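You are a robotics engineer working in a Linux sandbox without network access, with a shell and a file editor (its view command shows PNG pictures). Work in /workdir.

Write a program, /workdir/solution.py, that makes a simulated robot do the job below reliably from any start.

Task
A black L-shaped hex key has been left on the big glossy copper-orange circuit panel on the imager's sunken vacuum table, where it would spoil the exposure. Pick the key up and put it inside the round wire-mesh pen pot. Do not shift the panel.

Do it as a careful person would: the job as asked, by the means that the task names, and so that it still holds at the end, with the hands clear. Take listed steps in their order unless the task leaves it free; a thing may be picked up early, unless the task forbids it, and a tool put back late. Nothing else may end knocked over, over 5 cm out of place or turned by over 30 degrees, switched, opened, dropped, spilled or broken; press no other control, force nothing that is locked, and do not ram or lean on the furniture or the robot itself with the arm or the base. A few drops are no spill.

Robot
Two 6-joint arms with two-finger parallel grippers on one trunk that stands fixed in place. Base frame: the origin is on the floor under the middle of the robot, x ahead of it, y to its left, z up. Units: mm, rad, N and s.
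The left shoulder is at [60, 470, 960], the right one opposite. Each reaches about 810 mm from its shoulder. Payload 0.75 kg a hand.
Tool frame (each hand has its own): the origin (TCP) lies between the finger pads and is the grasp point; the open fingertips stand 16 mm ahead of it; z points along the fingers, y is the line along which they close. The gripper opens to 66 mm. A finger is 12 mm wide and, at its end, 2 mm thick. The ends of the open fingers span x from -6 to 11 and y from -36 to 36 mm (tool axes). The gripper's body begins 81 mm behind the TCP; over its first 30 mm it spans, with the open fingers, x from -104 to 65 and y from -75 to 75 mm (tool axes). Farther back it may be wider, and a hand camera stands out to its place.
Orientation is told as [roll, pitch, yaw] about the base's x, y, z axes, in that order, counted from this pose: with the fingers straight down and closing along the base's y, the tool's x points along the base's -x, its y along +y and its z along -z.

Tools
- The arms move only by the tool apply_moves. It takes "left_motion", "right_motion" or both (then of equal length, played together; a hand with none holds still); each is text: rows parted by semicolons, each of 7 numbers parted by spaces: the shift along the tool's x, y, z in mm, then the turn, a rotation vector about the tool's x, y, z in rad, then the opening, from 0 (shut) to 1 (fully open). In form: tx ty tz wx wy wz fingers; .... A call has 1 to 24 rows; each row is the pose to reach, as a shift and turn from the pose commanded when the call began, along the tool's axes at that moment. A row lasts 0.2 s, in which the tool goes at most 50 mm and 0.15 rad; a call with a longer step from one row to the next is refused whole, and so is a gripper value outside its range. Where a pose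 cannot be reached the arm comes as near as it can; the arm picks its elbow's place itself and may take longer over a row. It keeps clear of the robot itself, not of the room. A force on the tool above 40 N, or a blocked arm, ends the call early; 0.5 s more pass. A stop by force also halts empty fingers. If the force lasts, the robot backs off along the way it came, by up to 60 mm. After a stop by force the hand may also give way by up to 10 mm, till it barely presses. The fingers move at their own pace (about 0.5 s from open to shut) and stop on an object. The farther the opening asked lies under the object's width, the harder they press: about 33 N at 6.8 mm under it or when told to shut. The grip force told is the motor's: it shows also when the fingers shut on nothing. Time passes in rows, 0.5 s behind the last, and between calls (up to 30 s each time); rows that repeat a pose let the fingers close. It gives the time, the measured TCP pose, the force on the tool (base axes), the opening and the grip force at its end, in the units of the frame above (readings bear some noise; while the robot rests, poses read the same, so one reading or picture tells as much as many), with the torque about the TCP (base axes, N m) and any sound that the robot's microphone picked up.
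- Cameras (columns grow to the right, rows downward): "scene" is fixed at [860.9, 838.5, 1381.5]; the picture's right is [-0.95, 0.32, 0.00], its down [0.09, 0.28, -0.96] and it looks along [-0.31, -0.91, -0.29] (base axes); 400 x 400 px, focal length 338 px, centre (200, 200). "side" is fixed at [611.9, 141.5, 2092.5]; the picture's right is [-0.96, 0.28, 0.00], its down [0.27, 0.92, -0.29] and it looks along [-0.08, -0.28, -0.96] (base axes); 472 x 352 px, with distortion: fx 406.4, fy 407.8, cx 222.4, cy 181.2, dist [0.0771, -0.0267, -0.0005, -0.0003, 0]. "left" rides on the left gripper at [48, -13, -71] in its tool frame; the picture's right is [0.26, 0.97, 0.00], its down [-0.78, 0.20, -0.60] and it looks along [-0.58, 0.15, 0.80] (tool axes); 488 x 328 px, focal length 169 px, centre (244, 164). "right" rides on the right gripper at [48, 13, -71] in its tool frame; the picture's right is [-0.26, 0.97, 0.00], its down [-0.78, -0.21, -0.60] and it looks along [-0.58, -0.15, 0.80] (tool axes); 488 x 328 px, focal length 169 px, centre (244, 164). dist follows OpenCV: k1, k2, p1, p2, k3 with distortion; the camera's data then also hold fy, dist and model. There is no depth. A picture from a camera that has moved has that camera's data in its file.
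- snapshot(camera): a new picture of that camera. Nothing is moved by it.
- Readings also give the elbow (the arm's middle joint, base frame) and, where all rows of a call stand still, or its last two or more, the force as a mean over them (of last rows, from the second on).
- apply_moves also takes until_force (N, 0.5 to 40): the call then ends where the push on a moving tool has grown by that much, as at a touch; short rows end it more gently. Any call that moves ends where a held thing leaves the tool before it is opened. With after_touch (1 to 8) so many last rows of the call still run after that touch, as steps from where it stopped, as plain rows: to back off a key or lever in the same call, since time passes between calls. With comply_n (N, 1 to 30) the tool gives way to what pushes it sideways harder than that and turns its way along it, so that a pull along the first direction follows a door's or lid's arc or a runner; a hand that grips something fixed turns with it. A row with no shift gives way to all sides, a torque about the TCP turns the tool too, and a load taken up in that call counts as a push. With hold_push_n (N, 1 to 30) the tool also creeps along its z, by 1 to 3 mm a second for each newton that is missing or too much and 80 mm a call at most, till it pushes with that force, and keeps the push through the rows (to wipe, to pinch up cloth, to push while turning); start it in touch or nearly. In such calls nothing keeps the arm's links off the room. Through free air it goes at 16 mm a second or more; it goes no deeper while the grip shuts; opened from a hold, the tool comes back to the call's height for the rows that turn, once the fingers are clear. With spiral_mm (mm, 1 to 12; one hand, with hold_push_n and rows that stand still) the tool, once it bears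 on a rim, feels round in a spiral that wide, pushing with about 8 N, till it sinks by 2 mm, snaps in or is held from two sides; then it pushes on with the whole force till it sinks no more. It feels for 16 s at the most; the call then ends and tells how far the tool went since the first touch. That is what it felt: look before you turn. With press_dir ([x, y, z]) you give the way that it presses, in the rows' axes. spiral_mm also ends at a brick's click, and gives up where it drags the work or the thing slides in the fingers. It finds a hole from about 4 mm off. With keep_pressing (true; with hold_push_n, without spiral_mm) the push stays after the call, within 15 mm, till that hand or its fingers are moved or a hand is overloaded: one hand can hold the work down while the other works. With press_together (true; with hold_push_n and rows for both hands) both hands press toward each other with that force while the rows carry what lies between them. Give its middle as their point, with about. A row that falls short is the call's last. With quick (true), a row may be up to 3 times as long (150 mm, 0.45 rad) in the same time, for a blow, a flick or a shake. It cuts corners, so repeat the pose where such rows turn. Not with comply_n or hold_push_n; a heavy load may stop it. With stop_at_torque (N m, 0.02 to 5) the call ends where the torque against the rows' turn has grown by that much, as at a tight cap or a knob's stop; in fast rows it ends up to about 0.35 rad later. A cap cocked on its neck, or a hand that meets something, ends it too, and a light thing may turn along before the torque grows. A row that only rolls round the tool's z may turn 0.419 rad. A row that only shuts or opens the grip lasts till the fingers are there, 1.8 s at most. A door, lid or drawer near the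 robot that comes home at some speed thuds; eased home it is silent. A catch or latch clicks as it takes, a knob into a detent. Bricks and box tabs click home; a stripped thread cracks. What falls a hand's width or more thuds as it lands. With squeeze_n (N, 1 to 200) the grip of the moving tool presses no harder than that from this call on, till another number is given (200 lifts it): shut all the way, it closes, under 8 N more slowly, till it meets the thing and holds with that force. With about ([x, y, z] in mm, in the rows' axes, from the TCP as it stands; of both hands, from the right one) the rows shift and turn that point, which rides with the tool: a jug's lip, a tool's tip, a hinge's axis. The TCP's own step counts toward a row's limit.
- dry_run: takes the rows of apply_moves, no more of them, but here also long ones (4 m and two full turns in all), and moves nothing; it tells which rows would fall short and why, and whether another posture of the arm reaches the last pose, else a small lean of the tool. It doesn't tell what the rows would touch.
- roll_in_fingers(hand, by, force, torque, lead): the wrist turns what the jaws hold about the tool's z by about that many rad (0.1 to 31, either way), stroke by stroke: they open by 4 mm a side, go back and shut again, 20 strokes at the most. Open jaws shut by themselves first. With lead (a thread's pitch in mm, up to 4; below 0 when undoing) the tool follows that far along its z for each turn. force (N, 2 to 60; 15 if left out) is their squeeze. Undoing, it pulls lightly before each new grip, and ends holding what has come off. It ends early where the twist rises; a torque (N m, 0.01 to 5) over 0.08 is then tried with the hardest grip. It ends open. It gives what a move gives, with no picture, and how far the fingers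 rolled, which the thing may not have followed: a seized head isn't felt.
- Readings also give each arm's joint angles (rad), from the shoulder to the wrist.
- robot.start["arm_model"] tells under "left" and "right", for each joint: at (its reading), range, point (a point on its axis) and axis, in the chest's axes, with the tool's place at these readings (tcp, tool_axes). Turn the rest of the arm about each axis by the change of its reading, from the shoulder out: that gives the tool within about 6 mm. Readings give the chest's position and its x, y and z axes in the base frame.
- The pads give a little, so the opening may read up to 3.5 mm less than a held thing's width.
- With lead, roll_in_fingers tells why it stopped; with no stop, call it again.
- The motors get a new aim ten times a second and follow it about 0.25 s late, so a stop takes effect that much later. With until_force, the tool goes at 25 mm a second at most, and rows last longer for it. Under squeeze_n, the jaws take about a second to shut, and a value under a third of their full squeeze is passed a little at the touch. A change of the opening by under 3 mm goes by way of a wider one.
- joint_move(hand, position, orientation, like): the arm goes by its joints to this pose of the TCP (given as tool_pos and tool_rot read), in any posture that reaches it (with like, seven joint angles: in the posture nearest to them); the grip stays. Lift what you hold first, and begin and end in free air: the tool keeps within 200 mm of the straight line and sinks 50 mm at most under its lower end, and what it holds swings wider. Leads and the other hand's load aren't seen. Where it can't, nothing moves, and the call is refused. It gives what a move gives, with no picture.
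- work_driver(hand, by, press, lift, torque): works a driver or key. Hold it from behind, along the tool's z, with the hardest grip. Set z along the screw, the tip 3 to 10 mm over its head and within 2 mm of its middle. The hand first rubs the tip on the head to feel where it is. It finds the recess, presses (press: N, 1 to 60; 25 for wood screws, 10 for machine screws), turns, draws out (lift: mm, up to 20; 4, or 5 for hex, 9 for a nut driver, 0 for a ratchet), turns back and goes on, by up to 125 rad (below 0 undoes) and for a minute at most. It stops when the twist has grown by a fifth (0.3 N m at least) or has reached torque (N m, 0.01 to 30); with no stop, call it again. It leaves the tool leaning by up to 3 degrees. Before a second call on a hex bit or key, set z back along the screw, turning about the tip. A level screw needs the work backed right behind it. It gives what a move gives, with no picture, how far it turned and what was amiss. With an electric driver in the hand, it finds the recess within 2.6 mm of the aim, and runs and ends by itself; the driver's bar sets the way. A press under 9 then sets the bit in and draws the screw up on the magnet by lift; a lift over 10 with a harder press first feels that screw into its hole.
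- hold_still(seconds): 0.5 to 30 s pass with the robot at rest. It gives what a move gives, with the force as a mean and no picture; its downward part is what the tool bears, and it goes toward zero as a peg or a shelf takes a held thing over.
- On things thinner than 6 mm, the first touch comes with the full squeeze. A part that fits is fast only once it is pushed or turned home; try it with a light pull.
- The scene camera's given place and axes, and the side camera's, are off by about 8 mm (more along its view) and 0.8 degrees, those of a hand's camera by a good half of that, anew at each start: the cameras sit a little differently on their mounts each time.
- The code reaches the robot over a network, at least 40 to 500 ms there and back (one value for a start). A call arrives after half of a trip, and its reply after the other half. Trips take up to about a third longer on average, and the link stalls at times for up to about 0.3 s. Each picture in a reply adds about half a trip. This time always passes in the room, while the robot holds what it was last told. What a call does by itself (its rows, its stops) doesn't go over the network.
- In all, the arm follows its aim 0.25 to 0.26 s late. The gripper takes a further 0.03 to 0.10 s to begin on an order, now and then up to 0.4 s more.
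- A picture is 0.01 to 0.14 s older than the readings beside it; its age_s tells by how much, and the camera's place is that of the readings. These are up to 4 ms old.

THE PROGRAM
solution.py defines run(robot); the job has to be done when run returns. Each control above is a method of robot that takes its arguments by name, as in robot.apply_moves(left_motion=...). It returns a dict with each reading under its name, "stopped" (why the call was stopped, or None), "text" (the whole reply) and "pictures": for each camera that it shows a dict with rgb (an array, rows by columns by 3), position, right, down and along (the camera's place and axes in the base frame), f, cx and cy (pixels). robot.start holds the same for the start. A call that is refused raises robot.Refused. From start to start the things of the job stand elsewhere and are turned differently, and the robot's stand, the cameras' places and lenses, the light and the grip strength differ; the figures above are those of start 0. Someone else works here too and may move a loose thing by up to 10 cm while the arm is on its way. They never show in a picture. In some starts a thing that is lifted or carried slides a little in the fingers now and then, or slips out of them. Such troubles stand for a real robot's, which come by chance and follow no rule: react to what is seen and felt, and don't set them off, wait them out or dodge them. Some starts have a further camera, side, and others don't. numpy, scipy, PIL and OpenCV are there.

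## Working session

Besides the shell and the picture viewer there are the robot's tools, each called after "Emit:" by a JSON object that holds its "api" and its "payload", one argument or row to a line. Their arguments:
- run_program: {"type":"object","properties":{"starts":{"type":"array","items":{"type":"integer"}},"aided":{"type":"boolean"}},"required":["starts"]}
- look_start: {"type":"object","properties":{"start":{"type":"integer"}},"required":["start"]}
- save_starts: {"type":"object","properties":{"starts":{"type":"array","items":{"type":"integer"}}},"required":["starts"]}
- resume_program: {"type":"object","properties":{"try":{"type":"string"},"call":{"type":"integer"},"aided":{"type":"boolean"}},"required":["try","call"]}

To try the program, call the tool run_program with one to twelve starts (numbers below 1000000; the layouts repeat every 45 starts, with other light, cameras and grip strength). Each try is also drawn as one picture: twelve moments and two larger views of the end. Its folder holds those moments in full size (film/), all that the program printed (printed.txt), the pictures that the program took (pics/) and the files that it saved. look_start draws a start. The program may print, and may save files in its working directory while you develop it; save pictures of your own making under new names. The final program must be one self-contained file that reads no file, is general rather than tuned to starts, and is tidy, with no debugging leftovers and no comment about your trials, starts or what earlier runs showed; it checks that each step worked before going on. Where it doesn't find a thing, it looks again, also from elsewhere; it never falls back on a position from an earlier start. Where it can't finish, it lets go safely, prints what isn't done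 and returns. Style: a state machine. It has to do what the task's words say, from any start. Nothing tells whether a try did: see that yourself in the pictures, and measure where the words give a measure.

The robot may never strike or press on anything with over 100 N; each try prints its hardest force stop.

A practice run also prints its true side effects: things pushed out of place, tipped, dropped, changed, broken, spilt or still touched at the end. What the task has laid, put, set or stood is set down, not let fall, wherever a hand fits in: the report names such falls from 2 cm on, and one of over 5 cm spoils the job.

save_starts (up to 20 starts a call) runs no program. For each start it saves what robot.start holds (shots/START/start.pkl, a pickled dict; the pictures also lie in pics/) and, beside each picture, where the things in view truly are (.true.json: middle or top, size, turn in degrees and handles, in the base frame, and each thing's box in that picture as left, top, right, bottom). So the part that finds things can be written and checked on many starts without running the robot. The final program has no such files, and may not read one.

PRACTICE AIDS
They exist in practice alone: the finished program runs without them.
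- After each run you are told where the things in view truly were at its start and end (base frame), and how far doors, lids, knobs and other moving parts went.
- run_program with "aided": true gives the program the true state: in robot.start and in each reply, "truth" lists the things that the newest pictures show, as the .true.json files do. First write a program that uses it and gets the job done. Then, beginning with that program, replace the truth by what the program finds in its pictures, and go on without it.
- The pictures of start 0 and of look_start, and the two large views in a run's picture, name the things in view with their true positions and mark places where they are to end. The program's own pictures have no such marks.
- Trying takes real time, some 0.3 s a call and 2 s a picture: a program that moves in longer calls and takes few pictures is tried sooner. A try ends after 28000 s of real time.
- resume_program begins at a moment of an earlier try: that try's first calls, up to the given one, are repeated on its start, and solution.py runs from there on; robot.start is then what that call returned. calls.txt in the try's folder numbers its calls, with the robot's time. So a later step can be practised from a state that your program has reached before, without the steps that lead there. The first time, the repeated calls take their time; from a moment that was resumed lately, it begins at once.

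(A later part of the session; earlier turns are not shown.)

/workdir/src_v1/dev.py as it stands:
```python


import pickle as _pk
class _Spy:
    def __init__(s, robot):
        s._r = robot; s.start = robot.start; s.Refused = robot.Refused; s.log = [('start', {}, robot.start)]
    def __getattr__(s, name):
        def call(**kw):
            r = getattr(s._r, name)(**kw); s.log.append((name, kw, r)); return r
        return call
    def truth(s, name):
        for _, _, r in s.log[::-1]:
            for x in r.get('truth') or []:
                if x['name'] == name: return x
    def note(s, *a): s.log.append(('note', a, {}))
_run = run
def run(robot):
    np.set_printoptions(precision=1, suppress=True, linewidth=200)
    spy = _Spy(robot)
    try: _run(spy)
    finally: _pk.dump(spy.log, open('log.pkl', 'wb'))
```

```bash
cd /workdir && cat src/p1_vision.py; cat src/dev.py
```

```text
"""Moves the hex key from the circuit panel into the mesh pen pot.

The key is longer than the pot is wide, and often no single arm reaches both. So one
hand lifts the key off the panel and lays it on the counter; the hand nearer to the pot
takes it by the end of its long leg, turns it upright and stands it in the pot.

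Units are mm, rad, N and s, in the robot's base frame.
"""
from copy import copy
from dataclasses import dataclass, replace

import cv2
import numpy as np
from scipy.ndimage import gaussian_filter1d
from scipy.optimize import least_squares
from scipy.spatial.transform import Rotation, Slerp

UP = np.array([0.0, 0.0, 1.0])
HANDS = ("left", "right")

# The station and its things. Heights are first guesses that sight and touch correct.
PANEL_Z, COUNTER_Z = 874.0, 900.0
KEY_LONG, KEY_SHORT, KEY_RADIUS = 92.8, 34.8, 3.2      # legs from the bend's middle
POT_RADIUS, POT_HEIGHT, POT_FLOOR = 39.0, 97.0, 3.0
WORKSPACE = (180.0, 900.0, -620.0, 620.0)              # x from, x to, y from, y to
REACHABLE = (220.0, 830.0, -500.0, 530.0)

# The gripper, in tool axes. TIP lies between the fingertips' corners on the camera's side.
TIP = np.array([9.0, 0.0, 16.0])
FULL_WIDTH = 66.0
FINGER = np.array([[9, 0, 16], [-3, 0, 16], [9, 2, 16], [-3, 2, 16],
                   [16, 0, -50], [-11, 0, -50], [16, 36, -50], [-11, 36, -50]], float)
CARRIAGE = np.array([[x, y, z] for x in (-40, 16) for y in (0, 40) for z in (-40, -81)], float)
BODY = np.array([[x, y, z] for x in (-104, -50, 10, 65) for y in (-75, -25, 25, 75)
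                 for z in (-81, -111)]
                + [[x, y, z] for x in (-45, 45) for y in (-45, 45) for z in (-155, -200, -240)], float)


def unit(v):
    return v / np.linalg.norm(v, axis=-1, keepdims=True)


def turn(rotvec):
    return Rotation.from_rotvec(rotvec).as_matrix()


def rotvec(matrix):
    return Rotation.from_matrix(matrix).as_rotvec()


def heading(angle):
    angle = np.asarray(angle, float)
    return np.stack([np.cos(angle), np.sin(angle), np.zeros_like(angle)], -1)


def sample(image, uv):
    """Bilinear values of an image at pixel positions; NaN outside it."""
    flat = np.nan_to_num(uv.reshape(-1, 2), nan=-9.0).clip(-9, 9999).astype(np.float32)
    count = len(flat)
    grid = np.resize(flat, (-(-count // 1000), 1000, 2))
    values = cv2.remap(image, grid, None, cv2.INTER_LINEAR, borderValue=np.nan)
    return values.ravel()[:count].reshape(uv.shape[:-1])


def climb(score, mean, spread, rounds=9, batch=900):
    """Maximises score(parameter rows, blur) by the cross-entropy method, coarse to fine."""
    rng = np.random.default_rng(0)
    cov = spread.T @ spread
    for step in range(rounds):
        rows = rng.multivariate_normal(mean, cov, batch)
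        rows[0] = mean
        values = score(rows, max(0.0, 1.0 - step / (rounds - 3)))
        elite = rows[np.argsort(-values)[:batch // 16]]
        mean, cov = elite.mean(0), 1.2 * np.cov(elite.T) + 0.05 * cov
    return mean


# ---------------------------------------------------------------------------- cameras

class View:
    """A picture with its camera. Pixels that show the hand's own fingers are NaN."""

    def __init__(self, picture):
        self.rgb = picture["rgb"].astype(np.float32)
        self.position = np.array(picture["position"], float)
        axes = np.stack([picture["right"], picture["down"], picture["along"]], 1)
        self.axes = Rotation.from_matrix(axes).as_matrix()
        self.focal = np.array([picture["f"], picture.get("fy", picture["f"])], float)
        self.centre = np.array([picture["cx"], picture["cy"]], float) - 0.5
        self.dist = np.array(picture.get("dist", np.zeros(5)), float)
        self.shade = np.log(cv2.GaussianBlur(self.rgb.sum(2), (0, 0), 0.6) + 20)
        self.red = np.log(cv2.GaussianBlur(self.rgb[..., 0] + 0.1 * self.rgb[..., 1], (0, 0), 0.6) + 20)
        self.edges = np.hypot(cv2.Sobel(self.red, -1, 1, 0), cv2.Sobel(self.red, -1, 0, 1)) / 8
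        self.green = cv2.GaussianBlur(self.rgb[..., 1], (0, 0), 1.0)
        self.grain = cv2.GaussianBlur(abs(self.shade - cv2.medianBlur(self.shade, 5)), (0, 0), 1.2)
        self.hidden = np.zeros(self.shade.shape, bool)

    def project(self, points):
        v = (np.asarray(points, float) - self.position) @ self.axes
        depth = np.where(v[..., 2] > 5, v[..., 2], np.nan)
        x, y = v[..., 0] / depth, v[..., 1] / depth
        if self.dist.any():
            k1, k2, p1, p2, k3 = self.dist
            r2 = np.where(x * x + y * y < 1.5, x * x + y * y, np.nan)
            gain = 1 + r2 * (k1 + r2 * (k2 + r2 * k3))
            x, y = (x * gain + 2 * p1 * x * y + p2 * (r2 + 2 * x * x),
                    y * gain + p1 * (r2 + 2 * y * y) + 2 * p2 * x * y)
        return np.stack([x, y], -1) * self.focal + self.centre

    def rays(self, uv):
        xy = (np.asarray(uv, float) - self.centre) / self.focal
        if self.dist.any():
            xy = cv2.undistortPoints(xy[:, None], np.eye(3), self.dist)[:, 0]
        return unit(np.c_[xy, np.ones(len(xy))]) @ self.axes.T

    def silhouette(self, solid):
        """The pixels that the convex solid with these corners covers."""
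        uv = self.project(solid)
        uv = uv[np.isfinite(uv).all(1)].clip(-9999, 9999).round().astype(np.int32)
        mask = np.zeros(self.shade.shape, np.uint8)
        if len(uv):
            cv2.fillConvexPoly(mask, cv2.convexHull(uv), 1)
        return cv2.dilate(mask, np.ones((5, 5), np.uint8)) > 0

    def hide(self, solid):
        self.hidden |= self.silhouette(solid)
        for image in (self.shade, self.red, self.edges, self.green, self.grain):
            image[self.hidden] = np.nan

    def edge_planes(self):
        """Normals of the planes through the camera and each straight edge, and edge lengths."""
        grey = self.rgb[..., :2].mean(2).astype(np.uint8)
        found = cv2.createLineSegmentDetector(cv2.LSD_REFINE_STD).detect(grey)[0]
        ends = np.zeros((0, 2, 2)) if found is None else found.reshape(-1, 2, 2)
        length = np.linalg.norm(ends[:, 1] - ends[:, 0], axis=1)
        column, row = ends.mean(1).astype(int).T
        keep = (length > 14) & ~self.hidden[row, column]
        if not keep.any():
            return np.zeros((0, 3)), length[keep]
        return unit(np.cross(self.rays(ends[keep, 0]), self.rays(ends[keep, 1]))), length[keep]


def room_yaw(view):
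    """The direction of the room's walls and furniture, within a quarter turn."""
    normals, length = view.edge_planes()
    angles = np.radians(np.arange(-45, 45, 0.25))
    miss = np.minimum(np.abs(heading(angles) @ normals.T),
                      np.abs(heading(angles + np.pi / 2) @ normals.T))
    return angles[(np.minimum(length, 80) * np.exp(-0.5 * (miss / 0.02) ** 2)).sum(1).argmax()]


def tilt_error(view, yaw, doubt):
    """The turn that lines the picture's straight edges up with the room's three axes.

    Wherever the edges leave it open, it is held back by its expected size, doubt.
    """
    normals, length = view.edge_planes()
    room = turn(UP * yaw)
    normals = normals @ room
    noise = np.hypot(0.004, 0.35 / length)
    steps = np.linspace(-2.7, 2.7, 13) * doubt
    grid = np.stack(np.meshgrid(steps, steps, steps), -1).reshape(-1, 3)
    miss = np.abs(turn(grid) @ normals.T).min(1)
    votes = (np.minimum(length, 80) * np.exp(-0.5 * (miss / np.hypot(noise, 0.012)) ** 2)).sum(1)
    error = turn(grid[(votes - 20 * (grid ** 2).sum(1) / doubt ** 2).argmax()])
    for step in range(12):
        turned = normals @ error.T
        axis = np.abs(turned).argmin(1)
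        miss = turned[np.arange(len(turned)), axis]
        slope = np.cross(turned, np.eye(3)[axis])
        scale = np.hypot(noise, 0.012 * 0.6 ** step)
        weight = 1 / (scale * (1 + (miss / scale / 1.5) ** 2)) ** 2
        matrix = (slope.T * weight) @ slope + np.eye(3) / doubt ** 2
        pull = slope.T @ (weight * miss) + rotvec(error) / doubt ** 2
        error = turn(-np.linalg.solve(matrix, pull)) @ error
    return room @ error @ room.T


def mount_from_fingertips(view):
    """The camera's true place in tool axes, from the open fingertips, or None.

    The view's camera has to be given in tool axes.
    """
    tips = np.array([TIP + [0, side * FULL_WIDTH / 2, 0] for side in (-1, 1)])
    steps = np.arange(-26, 26.1, 0.5)
    shifts = np.stack(np.meshgrid(steps, steps), -1)
    seen = []
    for tip, side in zip(tips, (-1, 1)):
        apex = view.project(tip)
        edges = unit(view.project(tip + np.array([[-5, 0, 0], [1, 5 * side, -10]])) - apex)
        fit = 1.0
        for edge, other in (edges, edges[::-1]):
            out = np.array([-edge[1], edge[0]])
            out *= -1.2 * np.sign(out @ other)
            spots = apex + shifts + edge * np.arange(2, 11, 1.5)[:, None, None, None]
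            step = sample(view.shade, spots + out) - sample(view.shade, spots - out)
            fit = fit * np.tanh(step / 0.8).mean(0).clip(0)
        if np.nanmax(fit) < 0.2:
            return None
        seen.append(apex + shifts.reshape(-1, 2)[np.nanargmax(fit)])
    result = least_squares(lambda d: (view.project(tips - d) - seen).ravel(), np.zeros(3))
    if np.abs(result.fun).max() > 1.5 or np.linalg.norm(result.x) > 20:
        return None
    return view.position + result.x


def ground_grid(box, cell, z):
    x, y = np.meshgrid(np.arange(box[0], box[1], cell), np.arange(box[2], box[3], cell),
                       indexing="ij")
    return np.stack([x, y, np.full_like(x, z)], -1)


def box_around(point, reach):
    return (point[0] - reach, point[0] + reach, point[1] - reach, point[1] + reach)


def peaks(score, count, apart):
    """Indices of the highest separate peaks of a map."""
    score = np.nan_to_num(score, nan=-9.0).astype(np.float32)
    top = cv2.dilate(score, np.ones((2 * apart + 1,) * 2, np.uint8))
    spots = np.argwhere((score >= top) & (score > 0))
    return [tuple(spot) for spot in spots[np.argsort(-score[tuple(spots.T)])[:count]]]


# ---------------------------------------------------------------------------- the key

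@dataclass
class Key:
    """A key lying flat: its bend, its long leg's yaw, and the side its short leg is on."""
    bend: np.ndarray
    yaw: float
    side: int
    level: float = COUNTER_Z    # of the surface that it is taken to lie on
    gauged: bool = False        # whether the hand that is to take it has measured that level
    score: float = 0.0

    @property
    def long_way(self):
        return heading(self.yaw)

    @property
    def short_way(self):
        return heading(self.yaw + self.side * np.pi / 2)

    @property
    def middle(self):
        return self.bend + self.long_way * 45 + self.short_way * 10

    def points(self):
        legs = np.vstack([np.linspace(0, KEY_LONG, 6)[:, None] * self.long_way,
                          np.linspace(17, KEY_SHORT, 2)[:, None] * self.short_way])
        return self.bend[..., None, :] + legs


def outline_contrast(view, bend, long_way, short_way, blur):
    """How much darker than its surroundings each part of the key's outline is.

    Takes rows of poses. Gives, for each, a value between -1 and 1 for both sides of each
    half of the long leg, both sides of the short leg, and the three ends (NaN if unseen).
    """
    def contrast(points, way, mode):
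        ray = points - view.position
        pixel = np.linalg.norm(ray, axis=-1, keepdims=True) / view.focal[0]
        ray = unit(ray)
        if mode == "end":
            facing = (way * ray).sum(-1, keepdims=True)
            out, edge = unit(way - facing * ray), KEY_RADIUS * np.abs(facing)
        else:
            out, edge = mode * unit(np.cross(way, ray)), KEY_RADIUS
        gap = pixel * (1.3 + 2.2 * blur)
        inner = edge - gap if mode == "end" else np.maximum(edge - gap, 0)
        step = (sample(view.red, view.project(points + out * (edge + gap)))
                - sample(view.red, view.project(points + out * inner)))
        values = 0.7 * np.tanh(step / 0.08) + 0.3 * np.tanh(step / 0.4)
        seen = np.isfinite(values).sum(1)
        return np.where(seen * 2 >= values.shape[1], np.nansum(values, 1) / seen.clip(1), np.nan)

    def along(way, start, stop, count):
        return bend[:, None] + way[:, None] * np.linspace(start, stop, count)[:, None]

    legs = ((long_way, 8, 48, 7), (long_way, 52, KEY_LONG - 2, 7), (short_way, 9, KEY_SHORT - 2, 6))
    parts = [contrast(along(*leg), leg[0][:, None], side) for leg in legs for side in (-1, 1)]
    for way, length in ((long_way, KEY_LONG), (short_way, KEY_SHORT), (-long_way, KEY_RADIUS)):
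        parts.append(contrast(along(way, length, length, 1), way[:, None], "end"))
    return np.stack(parts, 1)


OUTLINE_WEIGHTS = np.array([1, 1, 1, 1, 1, 1, 0.8, 0.6, 0.6]) / 8.0


def key_score(view, key):
    """One figure for a fit: a key shows all its parts and ends, and lies in plain surroundings."""
    parts = outline_contrast(view, key.bend[None], key.long_way[None], key.short_way[None], 0.0)[0]
    parts = np.nan_to_num(parts, nan=0.2)
    weakest_leg = parts[:6].reshape(3, 2).mean(1).min()
    u, v = np.meshgrid(np.arange(-30, 126, 3.0), np.arange(-30, 66, 3.0))
    away = np.minimum(np.hypot(u - u.clip(0, KEY_LONG), v), np.hypot(u, v - v.clip(0, KEY_SHORT)))
    band = (10 < away) & (away < 28)
    around = key.bend + u[band, None] * key.long_way + v[band, None] * key.short_way
    clutter = np.nan_to_num(np.tanh(sample(view.edges, view.project(around)) / 0.15), nan=0.1).mean()
    return float(0.25 * parts[:6].mean() + 0.25 * weakest_leg + 0.5 * parts[6:].mean() - 1.3 * clutter)


def fit_key(view, guess, shift=5.0, height_doubt=4.0):
    """Refines a lying key's pose, its height too, on its outline in the picture."""
    height_doubt = 1.7 if guess.gauged else height_doubt

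    def score(rows, blur):
        parts = outline_contrast(view, rows[:, :3], heading(rows[:, 3]),
                                 heading(rows[:, 3] + guess.side * np.pi / 2), blur)
        fit = np.nan_to_num(parts, nan=0.1) @ OUTLINE_WEIGHTS
        return fit - 0.004 * ((rows[:, 2] - KEY_RADIUS - guess.level) / height_doubt) ** 2

    ray = guess.middle - view.position
    swing = np.r_[-45 * heading(guess.yaw + np.pi / 2), 1]
    spread = np.array([[shift, 0, 0, 0], [0, shift, 0, 0],
                       np.r_[ray / ray[2], 0] * min(height_doubt, shift), swing * 0.06])
    best = climb(score, np.r_[guess.bend, guess.yaw], spread)
    key = replace(guess, bend=best[:3], yaw=best[3])
    return replace(key, score=key_score(view, key))


def search_key(view, box, counter, count=5):
    """Fits of the most key-like dark shapes that lie within the box, best first."""
    cell = 2.0
    ground = ground_grid(box, cell, 0.0)
    ground[..., 2] = counter.level(ground) + KEY_RADIUS
    uv = view.project(ground)
    red = np.nan_to_num(view.red, nan=0.0)
    pixel = np.linalg.norm(ground - view.position, axis=-1) / view.focal[0]
    dark = np.zeros(pixel.shape, np.float32)
    for size in (35, 21, 13, 7):
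        disc = cv2.getStructuringElement(cv2.MORPH_ELLIPSE, (size, size))
        thin = np.where(view.hidden, np.nan, cv2.morphologyEx(red, cv2.MORPH_BLACKHAT, disc))
        dark = np.where((size == 35) | (13 / pixel < size), np.tanh(sample(thin, uv) / 0.15), dark)
    dark = np.nan_to_num(dark, nan=0.1).astype(np.float32)

    def mean_along(start, stop):
        kernel = np.zeros((61, 61), np.float32)
        a, b = (np.round((p[1::-1] / cell + 30) * 16).astype(int).tolist() for p in (start, stop))
        kernel = cv2.line(kernel.astype(np.uint8), a, b, 255, 1, cv2.LINE_AA, 4).astype(np.float32)
        return kernel / kernel.sum()

    best, pose = np.full(dark.shape, -9.0), np.zeros(dark.shape + (2,))
    for yaw in np.radians(np.arange(0, 360, 6)):
        u, v = heading(yaw), heading(yaw + np.pi / 2)
        bend = -45 * u

        def ridge(start, stop, across):
            flanks = sum(mean_along(start + s * across, stop + s * across) for s in (-12, 12))
            return cv2.filter2D(dark, -1, mean_along(start, stop) - 0.5 * flanks)

        long_leg = np.minimum(ridge(bend, 0 * u, v), ridge(0 * u, 45 * u, v))
        beyond = cv2.filter2D(dark, -1, mean_along(54 * u, 59 * u) + mean_along(-59 * u, -55 * u))
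        for side in (-1, 1):
            short_leg = ridge(bend + side * 10 * v, bend + side * 32 * v, u)
            value = long_leg + 0.5 * short_leg + np.minimum(long_leg, short_leg) - 0.3 * beyond
            better = value > best
            best[better], pose[better] = value[better], (yaw, side)
    keys = []
    for spot in peaks(best * (counter.from_brink(ground) > -8), count, 8):
        (yaw, side), middle = pose[spot], ground[spot]
        key = fit_key(view, Key(middle - 45 * heading(yaw), yaw, int(side), middle[2] - KEY_RADIUS))
        keys.append(replace(key, score=key.score - 0.15 * counter.at_bed_frame(key.points())))
    return sorted(keys, key=lambda key: -key.score)


# ---------------------------------------------------------------------------- the pot

@dataclass
class Pot:
    base: np.ndarray
    score: float = 0.0

    @property
    def middle(self):
        return self.base + UP * POT_HEIGHT / 2

    @property
    def mouth(self):
        return self.base + UP * POT_HEIGHT

    def rings(self):
        ring = POT_RADIUS * heading(np.arange(16) * np.pi / 8)
        return np.vstack([self.base + ring, self.mouth + ring])

    def gap(self, points):
        """The least distance from the pot to each set of points."""
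        x, y, z = np.moveaxis(points - self.mouth, -1, 0)
        return np.sqrt(((np.sqrt(x * x + y * y) - POT_RADIUS).clip(0) ** 2 + z.clip(0) ** 2).min(-1))


def seen_mean(values, share=0.6):
    """Row means over what is in view, diluted where less than this share is."""
    return np.nansum(values, -1) / np.isfinite(values).sum(-1).clip(share * values.shape[-1])


def pot_contrast(view, bases, blur, count, share=0.6):
    """For rows of places: how clearly the rim shows as a ring and the floor as a dark disc."""
    ways = heading(np.arange(count) * 2 * np.pi / count)
    results = []
    for height, radius in ((POT_HEIGHT, POT_RADIUS), (2.0, POT_RADIUS - 0.5)):
        ring = bases[:, None] + UP * height + ways * radius
        uv = view.project(ring)
        tangent = unit(view.project(ring + np.cross(UP, ways)) - uv)
        out = np.stack([-tangent[..., 1], tangent[..., 0]], -1)
        out *= np.sign((out * (view.project(ring + ways) - uv)).sum(-1, keepdims=True))
        wire = 1.8 * view.focal[0] / np.linalg.norm(ring - view.position, axis=-1, keepdims=True)
        out *= wire + 1.3 + 2.0 * blur
        inner, middle, outer = (sample(view.shade, uv + s * out) for s in (-1, 0, 1))
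        step = (inner + outer) / 2 - middle if height > 50 else outer - (inner + middle) / 2
        results.append(seen_mean(np.tanh(step / 0.3), share))
    return np.stack(results, 1)


def pot_score(view, bases, blur=0.0, count=48):
    """For rows of places: a pot shows a rim, a grainy wall and a dusky floor on a paler counter."""
    ways = heading(np.arange(count) * 2 * np.pi / count)
    wall = np.vstack([UP * height + ways * POT_RADIUS for height in (25, 50, 75)])
    grain = sample(view.grain, view.project(bases[:, None] + wall))
    disc = sample(view.green, view.project(bases[:, None] + np.vstack([ways * 14, ways * 28])))
    ray = view.position - bases
    apron = heading(np.arctan2(ray[:, 1], ray[:, 0])[:, None] + np.linspace(-1.6, 1.6, count // 2))
    paler = sample(view.green, view.project(bases[:, None] + 56 * apron)) - seen_mean(disc, 0.01)[:, None]
    return (pot_contrast(view, bases, blur, count) @ [0.4, 0.24]
            + 0.62 * seen_mean(np.tanh(grain / 0.04))
            + 0.36 * seen_mean(np.tanh((paler - 30) / 30))
            + 0.20 * seen_mean(np.tanh((disc - 45) / 20)) - 0.64)


def fit_pot(view, guess, shift=6.0, height_doubt=5.0):
    def score(rows, blur):
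        fit = pot_contrast(view, rows, blur, 60) @ [0.6, 0.4]
        return fit - 0.004 * ((rows[:, 2] - guess.base[2]) / height_doubt) ** 2

    ray = guess.middle - view.position
    spread = np.array([[shift, 0, 0], [0, shift, 0], ray / ray[2] * height_doubt])
    base = climb(score, guess.base, spread, batch=500)
    return Pot(base, float(pot_score(view, base[None])[0]))


def search_pot(view, box, count=3):
    """Fits of the most pot-like shapes that stand on the counter, best first."""
    ground = ground_grid(box, 5.0, COUNTER_Z)
    score = np.array([pot_score(view, row, 0.6, 24) for row in ground])
    return sorted((fit_pot(view, Pot(ground[i])) for i in peaks(score, count, 6)),
                  key=lambda pot: -pot.score)


def key_in_pot(view, pot):
    """The area (square mm) of the pot's floor that something as black as the key covers."""
    floor = ground_grid(box_around(pot.base, POT_RADIUS), 1.0, pot.base[2] + POT_FLOOR)
    floor = floor[np.linalg.norm(floor - pot.base, axis=-1) < POT_RADIUS - 3]
    red = sample(view.red, view.project(floor))
    red = red[np.isfinite(red)]
    return int((red < np.median(red) - 0.35).sum()) if len(red) else 0


import pickle as _pk, time as _tm, traceback as _tb
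_LOG = []
def _note(*a): _LOG.append(('note', a, {}))
def _say(*a): _note('say', ' '.join(str(np.round(x, 2)) if isinstance(x, (float, np.ndarray, np.floating)) else str(x) for x in a))
class _Spy:
    def __init__(s, robot):
        s._r = robot; s.start = robot.start; s.Refused = robot.Refused; _LOG.append(('start', {}, robot.start))
    def __getattr__(s, name):
        def call(**kw):
            r = getattr(s._r, name)(**kw); _LOG.append((name, kw, r)); return r
        return call
def _truth(name):
    for _, _, r in _LOG[::-1]:
        for x in r.get('truth') or []:
            if x['name'] == name: return x
def _wrap(owner, name, after, before=None):
    f = owner[name] if isinstance(owner, dict) else getattr(owner, name)
    static = not isinstance(owner, dict) and isinstance(owner.__dict__[name], staticmethod)
    def g(*a, **k):
        if before: before(*a)
        t = _tm.process_time()
        try: r = f(*a, **k)
        except Exception as e:
            _say('EXC', name, repr(e)[:200]); raise
        if after: after(r, _tm.process_time() - t, *a)
        return r
    g.__name__ = name
    if isinstance(owner, dict): owner[name] = g
    else: setattr(owner, name, staticmethod(g) if static else g)
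def _kd(k): return '%s %.0f %+d s%.2f' % (k.bend.round(), np.degrees(k.yaw) % 360, k.side, k.score)
def _pd(p): return '%s s%.2f' % (p.base.round(), p.score)
def _kt():
    t = _truth('large hex key')
    return t and 'TRUE %s yaw %s tilt %s' % (t['centre'], t['yaw'], t['tilt'])
def _install():
    G = globals()
    for n in 'survey find_pot find_key choose_grasp approach pinch lay_down carry_to_pot sight_pot stand_in_pot check recover'.split():
        _wrap(Job, n, None, lambda *a, n=n: _say('STATE', n))
    _wrap(Arm, 'look', lambda v, t, arm, yaw: _note('view', arm.name, v.position, v.axes, arm.tip, arm.width, arm.mount, arm.tilt, arm.axes, arm.holding))
    def sk(r, t, view, box, *a):
        _say('search_key %.1fs' % t, 'wide' if box[1] - box[0] > 400 else 'near', '|'.join(_kd(k) for k in r))
        if box[1] - box[0] < 400 and r: _note('key', r[0].bend, r[0].yaw, r[0].side, r[0].score)
    _wrap(G, 'search_key', sk)
    def sp(r, t, view, box, *a):
        _say('search_pot %.1fs' % t, 'wide' if box[1] - box[0] > 400 else 'near', '|'.join(_pd(k) for k in r))
        if box[1] - box[0] < 400 and r: _note('pot', r[0].base, r[0].score)
    _wrap(G, 'search_pot', sp)
    def rk(k, t, job, *a): _say('refit', _kd(k), _kt()); _note('key', k.bend, k.yaw, k.side, k.score)
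    _wrap(Job, 'refit_key', rk)
    def fp(p, t, view, guess, *a):
        if guess.score: _say('fit_pot', _pd(p), 'rim', pot_contrast(view, p.base[None], 0., 60, 0.2)[0, 0], _kt()); _note('pot', p.base, p.score)
    _wrap(G, 'fit_pot', fp)
    _wrap(G, 'key_in_pot', lambda r, t, *a: _say('key_in_pot', r, _kt()))
    _wrap(G, 'plan_relay', lambda r, t, *a: _say('relay %.1fs' % t, r and _kd(r[1])))
    def pi(r, t, arm, load, pot, counter):
        _say('insertion %.1fs' % t, r and ('leans', [round(np.degrees(np.arccos(-m[2, 2]))) for m in r], 'room', round(stand_offset(r[1], load)[1], 1))); _note('load', load)
    _wrap(G, 'plan_insertion', pi)
    def cg(r, t, job):
        g = job.grasp; _say('grasp', g.arm.name, 'LS'[not g.on_long_leg], g.towards, round(np.degrees(g.lean)), g.skew, g.upright, 'comfort', g.comfort(job.key, job.pot, job.counter)); _note('corners', job.counter.corner, job.counter.bed_corner)
    _wrap(Job, 'choose_grasp', cg)
    _p = []
    _wrap(Job, 'close_in', lambda r, t, arm, p: _say('lifted', arm.tip - _p[-1]), lambda arm, p: _p.append(arm.tip))
    _wrap(Job, 'touch_down', lambda r, t, arm, tip, d: _say('touched', arm.tip - tip, 'F', arm.reading[arm.name + '_contact_force']))
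_run = run
def run(robot):
    np.set_printoptions(precision=1, suppress=True, linewidth=200)
    _install()
    try: _run(_Spy(robot))
    except Exception: _say('CRASH', _tb.format_exc()); raise
    finally: _pk.dump(_LOG, open('log.pkl', 'wb'))
```

```bash
cd /workdir && ls runs/020_start23 runs/020_start6 | head -40; cat say.py calls.py vw.py; python3 say.py 020_start23 | cut -c1-200 | tail -50
```

```text
runs/020_start23:
calls.txt
film
film.png
log.pkl
pics
printed.txt
solution.py

runs/020_start6:
calls.txt
film
film.png
log.pkl
pics
printed.txt
solution.py
import sys,re; from lv import load
L=load(sys.argv[1]); pat=sys.argv[2] if len(sys.argv)>2 else '.'; t=0
for n,a,r in L:
    t=r.get('t',t)
    if r.get('stopped'): print(t,'STOPPED',r['stopped'])
    if n=='note' and a[0]=='say' and re.search(pat,a[1]): print('%.0f'%t,re.sub(r"'name': 'large hex key', |'size': \[96.0, 38.0, 6.0\], |, 'box.*",'',a[1]))
import sys,numpy as np; from lv import load
np.set_printoptions(precision=1,suppress=True,linewidth=200)
L=load(sys.argv[1]); t0,t1=map(float,sys.argv[2:4]); t=0
for n,a,r in L:
    t=r.get('t',t)
    if not t0<=t<=t1: continue
    if n=='apply_moves':
        h=[k for k in a if k.endswith('motion')][0][:-7]; rows=a[h+'_motion'].split(';'); k=[x for x in r.get('truth') or [] if 'hex' in x['name']]
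        print('%.1f'%t,h[0],len(rows),np.array(rows[-1].split(),float)[:3],'tcp',np.array(r[h+'_tool_pos']),'w',r[h+'_width'],'ff',r[h+'_finger_force'],'F',r[h+'_contact_force'],r['stopped'] or '',r.get('sound') or '',k and (k[0]['centre'],k[0]['yaw'],k[0]['tilt']))
        if r['stopped'] and len(sys.argv)>4: print(r['text'])
    if n=='note' and a[0]=='say': print('   ',a[1][:150])
import sys; sys.path.insert(0,'src')
from p1_vision import *; from lv import *
def views(run):
    L=load(run); out=[];t=0; tr={}
    for i,(n,a,r) in enumerate(L):
        t=r.get('t',t)
        now={x['name']:x for x in r.get('truth') or []}; tr={**tr,**now}
        if n=='snapshot':
            v=View(r['pictures'][a['camera']]); e=dict(v=v,cam=a['camera'],t=t,truth=tr,now=now,marks=[],pic=r['pictures'][a['camera']],run=run); out.append(e)
        if n=='note' and a[0] in('view','sview'):
            if a[0]=='sview': e=[o for o in out if o['pic']['rgb'] is a[8]['rgb']][0]
            v=e['v']; e.update(tip=a[4],width=a[5],mount=a[6],tilt=a[7],kind=a[0],holding=len(a)>9 and a[9])
            v.position=a[6] if a[6] is not None else np.array([48,13 if a[1]=='right' else -13,-70.]); s=1 if a[1]=='left' else -1
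            c0=L[0][2]; R=Rotation.from_euler('xyz',c0[a[1]+'_tool_rot']).as_matrix()@np.diag([-1.,1,-1]); v.axes=R.T@View(c0['pictures'][a[1]]).axes
            for side in(-1,1):
                for solid in(FINGER,CARRIAGE): v.hide((solid+[0,max(a[5],0)/2,0])*[1,side,1])
            v.position,v.axes=a[2],a[3]
        if n=='note' and a[0] in('key','pot'): e['marks'].append(a)
    return out
def draw(e,S=1,marks=None):
    v=e['v'];im=cv2.resize(v.rgb.astype('uint8'),None,fx=S,fy=S,interpolation=cv2.INTER_CUBIC)
    def line(X,c):
        uv=(v.project(X)+.5)*S-.5; uv=uv[np.isfinite(uv).all(1)]
        if len(uv): cv2.polylines(im,[(uv*8).clip(-1e6,1e6).astype(np.int32)],False,c,1,cv2.LINE_AA,3)
    for a in (e['marks'] if marks is None else marks):
        if a[0]=='key':
            k=Key(a[1],a[2],a[3]); line([k.bend+k.long_way*KEY_LONG,k.bend,k.bend+k.short_way*KEY_SHORT],(0,255,255))
        else:
            for h in(2,POT_HEIGHT): line(a[1]+UP*h+POT_RADIUS*heading(np.linspace(0,6.3,50)),(0,160,255))
    return im
if __name__=='__main__':
    V=[];rows=328
    for spec in sys.argv[1:]:
        if spec.isdigit(): rows=int(spec); continue
        run,t0,t1=spec.split(':'); V+=[e for e in views(run) if float(t0)<=e['t']<=float(t1) and e['cam'] in HANDS]
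    sheet([draw(e)[:rows] for e in V],4,labels=['%s %s %.0f'%(e['run'][9:],e['cam'],e['t']) for e in V],scale=.85)
52 STATE approach
62 refit [ 673. -175.  872.] 92 -1 s0.64 TRUE [685.0, -130.0, 877.0] yaw -90.0 tilt 0
65 refit [ 675. -174.  871.] 92 -1 s0.67 TRUE [685.0, -130.0, 877.0] yaw -90.0 tilt 0
66 refit [ 673. -174.  872.] 91 -1 s0.70 TRUE [685.0, -130.0, 877.0] yaw -90.0 tilt 0
66 STATE pinch
74 touched [3.4 1.3 5.8] F [-2.5, -0.4, 5.4]
74 refit [ 676. -174.  872.] 93 -1 s0.60 TRUE [685.0, -130.0, 877.0] yaw -90.0 tilt 0
82 lifted [ 1.8 -0.2 -0.1]
88 STATE lay_down
101 touched [ 1.6  1.7 -0.2] F [-0.5, -3.6, 2.8]
107 refit [ 419. -211.  899.] 110 -1 s0.87 TRUE [417.0, -163.0, 903.0] yaw -71.0 tilt 0
107 STATE choose_grasp
107 grasp left L -1 45 0 True comfort 0.82
107 STATE approach
117 refit [ 408. -224.  900.] 108 -1 s0.93 TRUE [417.0, -163.0, 903.0] yaw -71.0 tilt 0
120 refit [ 407. -224.  900.] 108 -1 s0.87 TRUE [417.0, -163.0, 903.0] yaw -71.0 tilt 0
121 refit [ 407. -225.  900.] 108 -1 s0.84 TRUE [417.0, -163.0, 903.0] yaw -71.0 tilt 0
121 STATE pinch
132 touched [-0.7 -0.2  3.5] F [-6.7, 11.6, -0.2]
132 refit [ 408. -229.  899.] 108 -1 s0.64 TRUE [417.0, -163.0, 903.0] yaw -71.0 tilt 0
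136 STATE carry_to_pot
136 insertion 0.2s ('leans', [41, 41], 'room', 11.2)
148 STATE sight_pot
148 insertion 0.1s ('leans', [41, 41], 'room', 11.2)
150 search_pot 0.2s near [500.  80. 907.] s0.41|[497.  -2. 898.] s0.03
150 STATE stand_in_pot
160 fit_pot [503.  82. 912.] s-0.48 rim 0.31 TRUE [506.0, 50.0, 1002.0] yaw -55.0 tilt 114
160 STATE sight_pot
160 insertion 0.1s ('leans', [41, 41], 'room', 11.1)
166 search_pot 0.2s near [498.  83. 902.] s0.51|[491.  17. 901.] s0.02
166 STATE stand_in_pot
174 fit_pot [492.  83. 902.] s-0.48 rim 0.59 TRUE [511.0, 57.0, 994.0] yaw -44.0 tilt 113
180 touched [-0.8 -0.5 10.2] F [-2.4, 2.3, -0.4]
184 STATE check
186 search_pot 0.3s near [485. 100. 895.] s0.39|[513.   3. 903.] s0.05|[573.  12. 901.] s-0.08
186 key_in_pot 0 TRUE [575.0, 67.0, 904.0] yaw -174.0 tilt 3
188 search_pot 0.2s near [486. 101. 894.] s0.65|[501.   4. 902.] s0.12
188 key_in_pot 0 TRUE [575.0, 67.0, 904.0] yaw -174.0 tilt 3
188 STATE find_key
196 search_key 0.8s near [529.  70. 903.] 6 -1 s0.38|[648.  74. 897.] 180 +1 s0.10|[630. -33. 872.] 176 -1 s0.04|[553.   4. 876.] 182 -1 s-0.12|[672.  35. 897.] 135 -1 s-0.17
201 search_key 0.8s near [529.  71. 900.] 8 -1 s0.33|[535.  88. 899.] 207 -1 s0.09|[685. -29. 871.] 178 +1 s0.06|[469.   9. 878.] 268 +1 s-0.03|[533.  32. 905.] 97 -1 s-0.06
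201 search_key 2.5s wide [532.  64. 904.] 7 -1 s0.60|[516.   2. 875.] 358 +1 s0.27|[565. -28. 876.] 350 -1 s0.14|[430. -71. 904.] 152 -1 s0.04|[523.  81. 875.] 264 +1 s-0.29
201 search_key 2.4s wide [533.  56. 903.] 6 -1 s0.48|[480. -29. 878.] 265 +1 s0.11|[472.  -5. 877.] 273 +1 s0.04|[475. -27. 877.] 355 -1 s0.00|[476.  -8. 877.] 3 -1 s-0.14
211 search_key 0.8s near [530.  70. 902.] 6 -1 s0.46|[474.   4. 875.] 265 +1 s0.41|[577.  74. 902.] 186 +1 s0.15|[470.   5. 880.] 1 -1 s0.14|[594.   0. 873.] 1 +1 s0.07
216 search_key 0.8s near [532.  68. 904.] 3 +1 s0.39|[599. 195. 899.] 327 -1 s0.22|[680.  74. 905.] 109 +1 s0.16|[683. 120. 905.] 243 -1 s0.11|[663.   1. 878.] 356 +1 s-0.03
224 search_key 0.8s near [534.  85. 893.] 9 -1 s0.61|[475.  -8. 872.] 357 +1 s0.37|[476.  24. 873.] 356 -1 s0.30|[565.  22. 874.] 183 -1 s-0.05|[527.  18. 879.] 355 +1 s-0.23
224 STATE choose_grasp
224 relay 0.9s None
224 EXC choose_grasp GiveUp('no hand can take the key where it lies')
224 EXC choose_grasp GiveUp('no hand can take the key where it lies')
```

```bash
cd /workdir && python3 say.py 020_start6 | cut -c1-200 | head -70
```

```text
0 STATE survey
13 STATE find_pot
13 search_pot 0.7s wide [494. 154. 905.] s0.84|[446.  30. 899.] s0.04|[490.   9. 902.] s-0.12
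13 search_pot 0.8s wide [468. 139. 900.] s0.66|[822.  -1. 901.] s0.35|[648.   2. 901.] s0.31
13 search_pot 0.7s wide [477. 138. 895.] s0.80|[700.  17. 897.] s0.28|[747.  17. 897.] s0.21
13 search_pot 0.7s wide [481. 134. 895.] s0.65|[484. 456. 893.] s0.16|[522.  14. 900.] s-0.01
13 search_pot 0.7s wide [466. 130. 900.] s0.44|[446. -26. 899.] s0.14|[ 450. -574.  894.] s-0.10
13 search_pot 0.6s wide [509. -54. 900.] s0.04|[ 438. -463.  897.] s-0.10
23 search_pot 0.4s near [475. 137. 893.] s0.75|[444.  19. 899.] s0.10|[579.  26. 901.] s-0.04
23 STATE find_key
23 search_key 2.5s wide [ 544. -243.  877.] 92 -1 s0.60|[454. -44. 906.] 172 +1 s0.06|[436. -19. 878.] 263 +1 s-0.13|[429. -42. 877.] 268 -1 s-0.17|[391. -65. 899.] 124 -1 s-0.22
23 search_key 2.5s wide [ 522. -236.  877.] 89 -1 s0.67|[336. 370. 903.] 230 +1 s0.18|[414.  -3. 876.] 3 +1 s0.02|[413.  47. 877.] 1 -1 s-0.05|[413.  29. 877.] 354 -1 s-0.19
23 search_key 2.3s wide [618. 100. 901.] 114 +1 s0.17|[620. 145. 899.] 246 -1 s0.15|[793.  13. 878.] 175 +1 s0.01|[598.  67. 897.] 169 -1 s-0.04|[837.  14. 876.] 176 +1 s-0.43
23 search_key 2.2s wide [573.  74. 902.] 97 +1 s0.14|[566.  66. 904.] 90 +1 s0.10|[668. 462. 903.] 187 -1 s0.08|[488.  12. 877.] 1 +1 s-0.07|[694.  14. 876.] 182 +1 s-0.11
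23 search_key 2.5s wide [ 529. -247.  878.] 89 -1 s0.59|[548. 179. 903.] 139 +1 s0.18|[434.  41. 873.] 267 +1 s0.10|[537. 162. 899.] 168 -1 s0.05|[515. 162. 902.] 244 -1 s0.03
23 search_key 2.5s wide [ 529. -247.  878.] 89 -1 s0.68|[505. -15. 878.] 3 +1 s0.06|[699.  -8. 874.] 183 -1 s-0.06|[712.  18. 874.] 183 -1 s-0.18|[697.  39. 877.] 178 +1 s-0.23
45 search_key 0.8s near [ 533. -245.  877.] 92 -1 s0.61|[423. -99. 879.] 91 -1 s0.20|[ 424. -116.  878.] 92 -1 s0.08|[ 545. -138.  876.] 146 +1 s-0.06|[426. -84. 879.] 349 -1 s-0.22
45 STATE choose_grasp
45 relay 2.8s [ 340. -200.  903.] 92 -1 s0.00
45 grasp right L 1 19 0 False comfort 1.0
45 STATE approach
56 refit [ 531. -243.  879.] 90 -1 s0.70 TRUE [547.0, -199.0, 878.0] yaw -90.0 tilt 0
58 search_key 0.8s near [ 602. -193.  883.] 29 -1 s0.34|[ 608. -185.  877.] 197 +1 s0.28|[ 641. -240.  881.] 136 +1 s0.15|[ 632. -230.  871.] 177 -1 s0.12|[ 549. -200.  878.] 262 +1 s0.11
58 refit [ 529. -236.  879.] 101 -1 s0.15 TRUE [638.0, -172.0, 878.0] yaw -126.0 tilt 0
58 STATE find_key
67 search_key 0.8s near [ 602. -199.  874.] 54 -1 s0.68|[ 428. -100.  880.] 95 -1 s0.22|[ 600. -180.  876.] 298 +1 s0.21|[422. -99. 875.] 3 +1 s0.16|[ 609. -192.  875.] 153 -1 s0.15
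67 STATE choose_grasp
67 relay 3.5s [ 360. -200.  903.] 104 -1 s0.00
67 grasp right S 1 31 0.2 False comfort 0.78
67 STATE approach
78 refit [ 599. -202.  866.] 55 -1 s0.66 TRUE [638.0, -172.0, 878.0] yaw -126.0 tilt 0
81 refit [ 600. -201.  866.] 55 -1 s0.60 TRUE [638.0, -172.0, 878.0] yaw -126.0 tilt 0
82 refit [ 599. -200.  867.] 53 -1 s0.55 TRUE [638.0, -172.0, 878.0] yaw -126.0 tilt 0
82 STATE pinch
91 touched [1.1 0.  9.4] F [-10.8, -6.6, 0.3]
91 refit [ 600. -204.  869.] 57 -1 s0.52 TRUE [638.0, -172.0, 878.0] yaw -126.0 tilt 0
97 lifted [-0.1 -2.3 -0.1]
102 STATE lay_down
103.0 STOPPED stopped in row 3 (right hand): the held thing left the tool; the commanded pose is now the measured one
103 EXC lay_down Slipped()
103 STATE recover
104 STATE find_key
112 search_key 0.8s near [ 627. -230.  875.] 77 -1 s0.30|[ 629. -152.  875.] 22 -1 s0.29|[ 649. -143.  876.] 158 +1 s0.29|[ 631. -223.  874.] 352 +1 s0.24|[ 694. -208.  872.] 196 +1 s0.13
117 search_key 0.8s near [ 626. -227.  872.] 75 -1 s0.74|[ 652. -114.  871.] 259 -1 s0.34|[ 624. -230.  875.] 350 +1 s0.31|[ 646. -115.  878.] 177 +1 s0.23|[ 592. -112.  880.] 357 -1 s0.16
117 STATE choose_grasp
117 relay 1.3s [ 360. -190.  903.] 95 -1 s0.00
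117 grasp right S 1 34 0 False comfort 0.95
117 STATE approach
125 refit [ 619. -232.  878.] 75 -1 s0.72 TRUE [636.0, -183.0, 894.0] yaw -104.0 tilt 90
127 refit [ 620. -232.  876.] 75 -1 s0.53 TRUE [636.0, -183.0, 894.0] yaw -104.0 tilt 90
128 refit [ 622. -232.  876.] 76 -1 s0.52 TRUE [636.0, -183.0, 894.0] yaw -104.0 tilt 90
128 STATE pinch
139 touched [1.2 0.1 1.2] F [-0.5, -1.9, 1.3]
139 refit [ 623. -233.  875.] 76 -1 s0.42 TRUE [636.0, -183.0, 894.0] yaw -104.0 tilt 90
146 lifted [ 0.2  1.6 -0.1]
147 EXC pinch Blocked('the fingers did not close on the key')
147 STATE recover
152 STATE find_key
159 search_key 0.8s near [ 629. -226.  872.] 77 -1 s0.33|[ 630. -224.  874.] 351 +1 s0.25|[ 656. -109.  870.] 259 -1 s0.17|[ 645. -114.  879.] 179 +1 s0.12|[ 635. -137.  876.] 14 -1 s0.12
164 search_key 0.8s near [ 620. -233.  877.] 75 -1 s0.79|[ 623. -236.  876.] 353 +1 s0.28|[ 618. -224.  873.] 324 +1 s0.24|[ 632. -179.  873.] 0 -1 s0.19|[ 626. -227.  878.] 177 -1 s0.18
164 STATE choose_grasp
164 relay 1.2s [ 360. -190.  903.] 95 -1 s0.00
164 grasp right S 1 34 0 False comfort 1.0
164 STATE approach
171 refit [ 619. -234.  877.] 74 -1 s0.76 TRUE [636.0, -186.0, 894.0] yaw -104.0 tilt 90
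173 refit [ 619. -234.  876.] 75 -1 s0.61 TRUE [636.0, -186.0, 894.0] yaw -104.0 tilt 90
174 refit [ 619. -234.  876.] 75 -1 s0.58 TRUE [636.0, -186.0, 894.0] yaw -104.0 tilt 90
174 STATE pinch
185 touched [ 1.6 -0.3  1.1] F [-8.8, -5.3, -0.3]
185 search_key 0.8s near [ 616. -228.  873.] 330 +1 s0.44|[ 625. -236.  873.] 77 -1 s0.38|[ 667. -258.  875.] 335 +1 s0.32|[ 598. -234.  879.] 308 +1 s0.28|[ 625. -224.  872.] 225 +1 s0.24
```

```bash
cd /workdir && python3 calls.py 020_start6 90 106; python3 vw.py 020_start6:100:190
```

```text
90.6 r 2 [-4.3  0.1 -7.6] tcp [ 616.4 -212.2  891.2] w 33.5 ff 0.0 F [-10.8, -6.6, 0.3]   ([638.0, -172.0, 878.0], -126.0, 0)
    touched [1.1 0.  9.4] F [-10.8, -6.6, 0.3]
    refit [ 600. -204.  869.] 57 -1 s0.52 TRUE [638.0, -172.0, 878.0] yaw -126.0 tilt 0
91.6 r 1 [-1.   0.  -1.7] tcp [ 615.8 -212.7  891.1] w 33.5 ff 0.1 F [-10.0, -5.9, -0.3]   ([638.0, -172.0, 878.0], -126.0, 0)
92.4 r 1 [-1.2  0.4 -1.6] tcp [ 614.8 -212.9  891.4] w 33.8 ff 0.1 F [-17.8, -10.8, -1.6]   ([638.0, -172.0, 878.0], -126.0, 0)
93.2 r 1 [-1.6  0.7 -1.4] tcp [ 614.2 -212.9  892.7] w 34.1 ff 0.1 F [-21.4, -13.7, -2.4]   ([638.0, -172.0, 878.0], -126.0, 0)
94.5 r 3 [0. 0. 0.] tcp [ 614.5 -213.   893. ] w 8.1 ff 0.1 F [-18.6, -10.6, -2.6]   ([638.0, -171.0, 878.0], -125.0, 0)
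96.1 r 5 [ 7.  -1.1 10.7] tcp [ 617.4 -213.2  890.6] w 8.1 ff 0.2 F [19.4, 13.1, 11.0]   ([639.0, -169.0, 878.0], -124.0, 0)
97.1 r 2 [-3.3  0.1 -5.9] tcp [ 616.2 -214.5  891.1] w 7.8 ff 0.1 F [-8.0, -4.6, 2.3]   ([638.0, -170.0, 878.0], -123.0, 0)
    lifted [-0.1 -2.3 -0.1]
98.5 r 3 [0. 0. 0.] tcp [ 615.4 -214.6  891.3] w 4.9 ff 21.0 F [-15.0, -10.6, -0.4]   ([631.0, -169.0, 878.0], -115.0, 0)
100.9 r 9 [-37.8   0.6 -67.1] tcp [ 613.7 -215.   943.9] w 4.9 ff 21.2 F [-6.5, -4.4, -8.7]   ([629.0, -170.0, 929.0], -116.0, 2)
101.8 r 2 [ -6.1   0.1 -10.8] tcp [ 614.4 -214.4  961.3] w 7.0 ff 0.1 F [-10.6, -6.7, -8.5]   ([630.0, -181.0, 903.0], -115.0, 81)
    STATE lay_down
103.0 r 17 [ 193.8  -77.9 -109.9] tcp [ 603.7 -214.1  964.6] w 0.0 ff 16.9 F [-21.8, -14.3, -5.4] stopped in row 3 (right hand): the held thing left the tool; the commanded pose is now the measured one  ([636.0, -183.0, 894.0], -104.0, 90)
    EXC lay_down Slipped()
    STATE recover
104.4 r 3 [0. 0. 0.] tcp [ 605.1 -214.   964.1] w 12.0 ff 0.0 F [-6.3, -3.8, 1.3]   ([636.0, -183.0, 894.0], -104.0, 90)
    STATE find_key
105.8 r 4 [-18.9  -4.3 -43. ] tcp [ 601.9 -216.9 1002.2] w 12.0 ff 0.1 F [-18.0, -12.0, -9.0]   ([636.0, -183.0, 894.0], -104.0, 90)
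```

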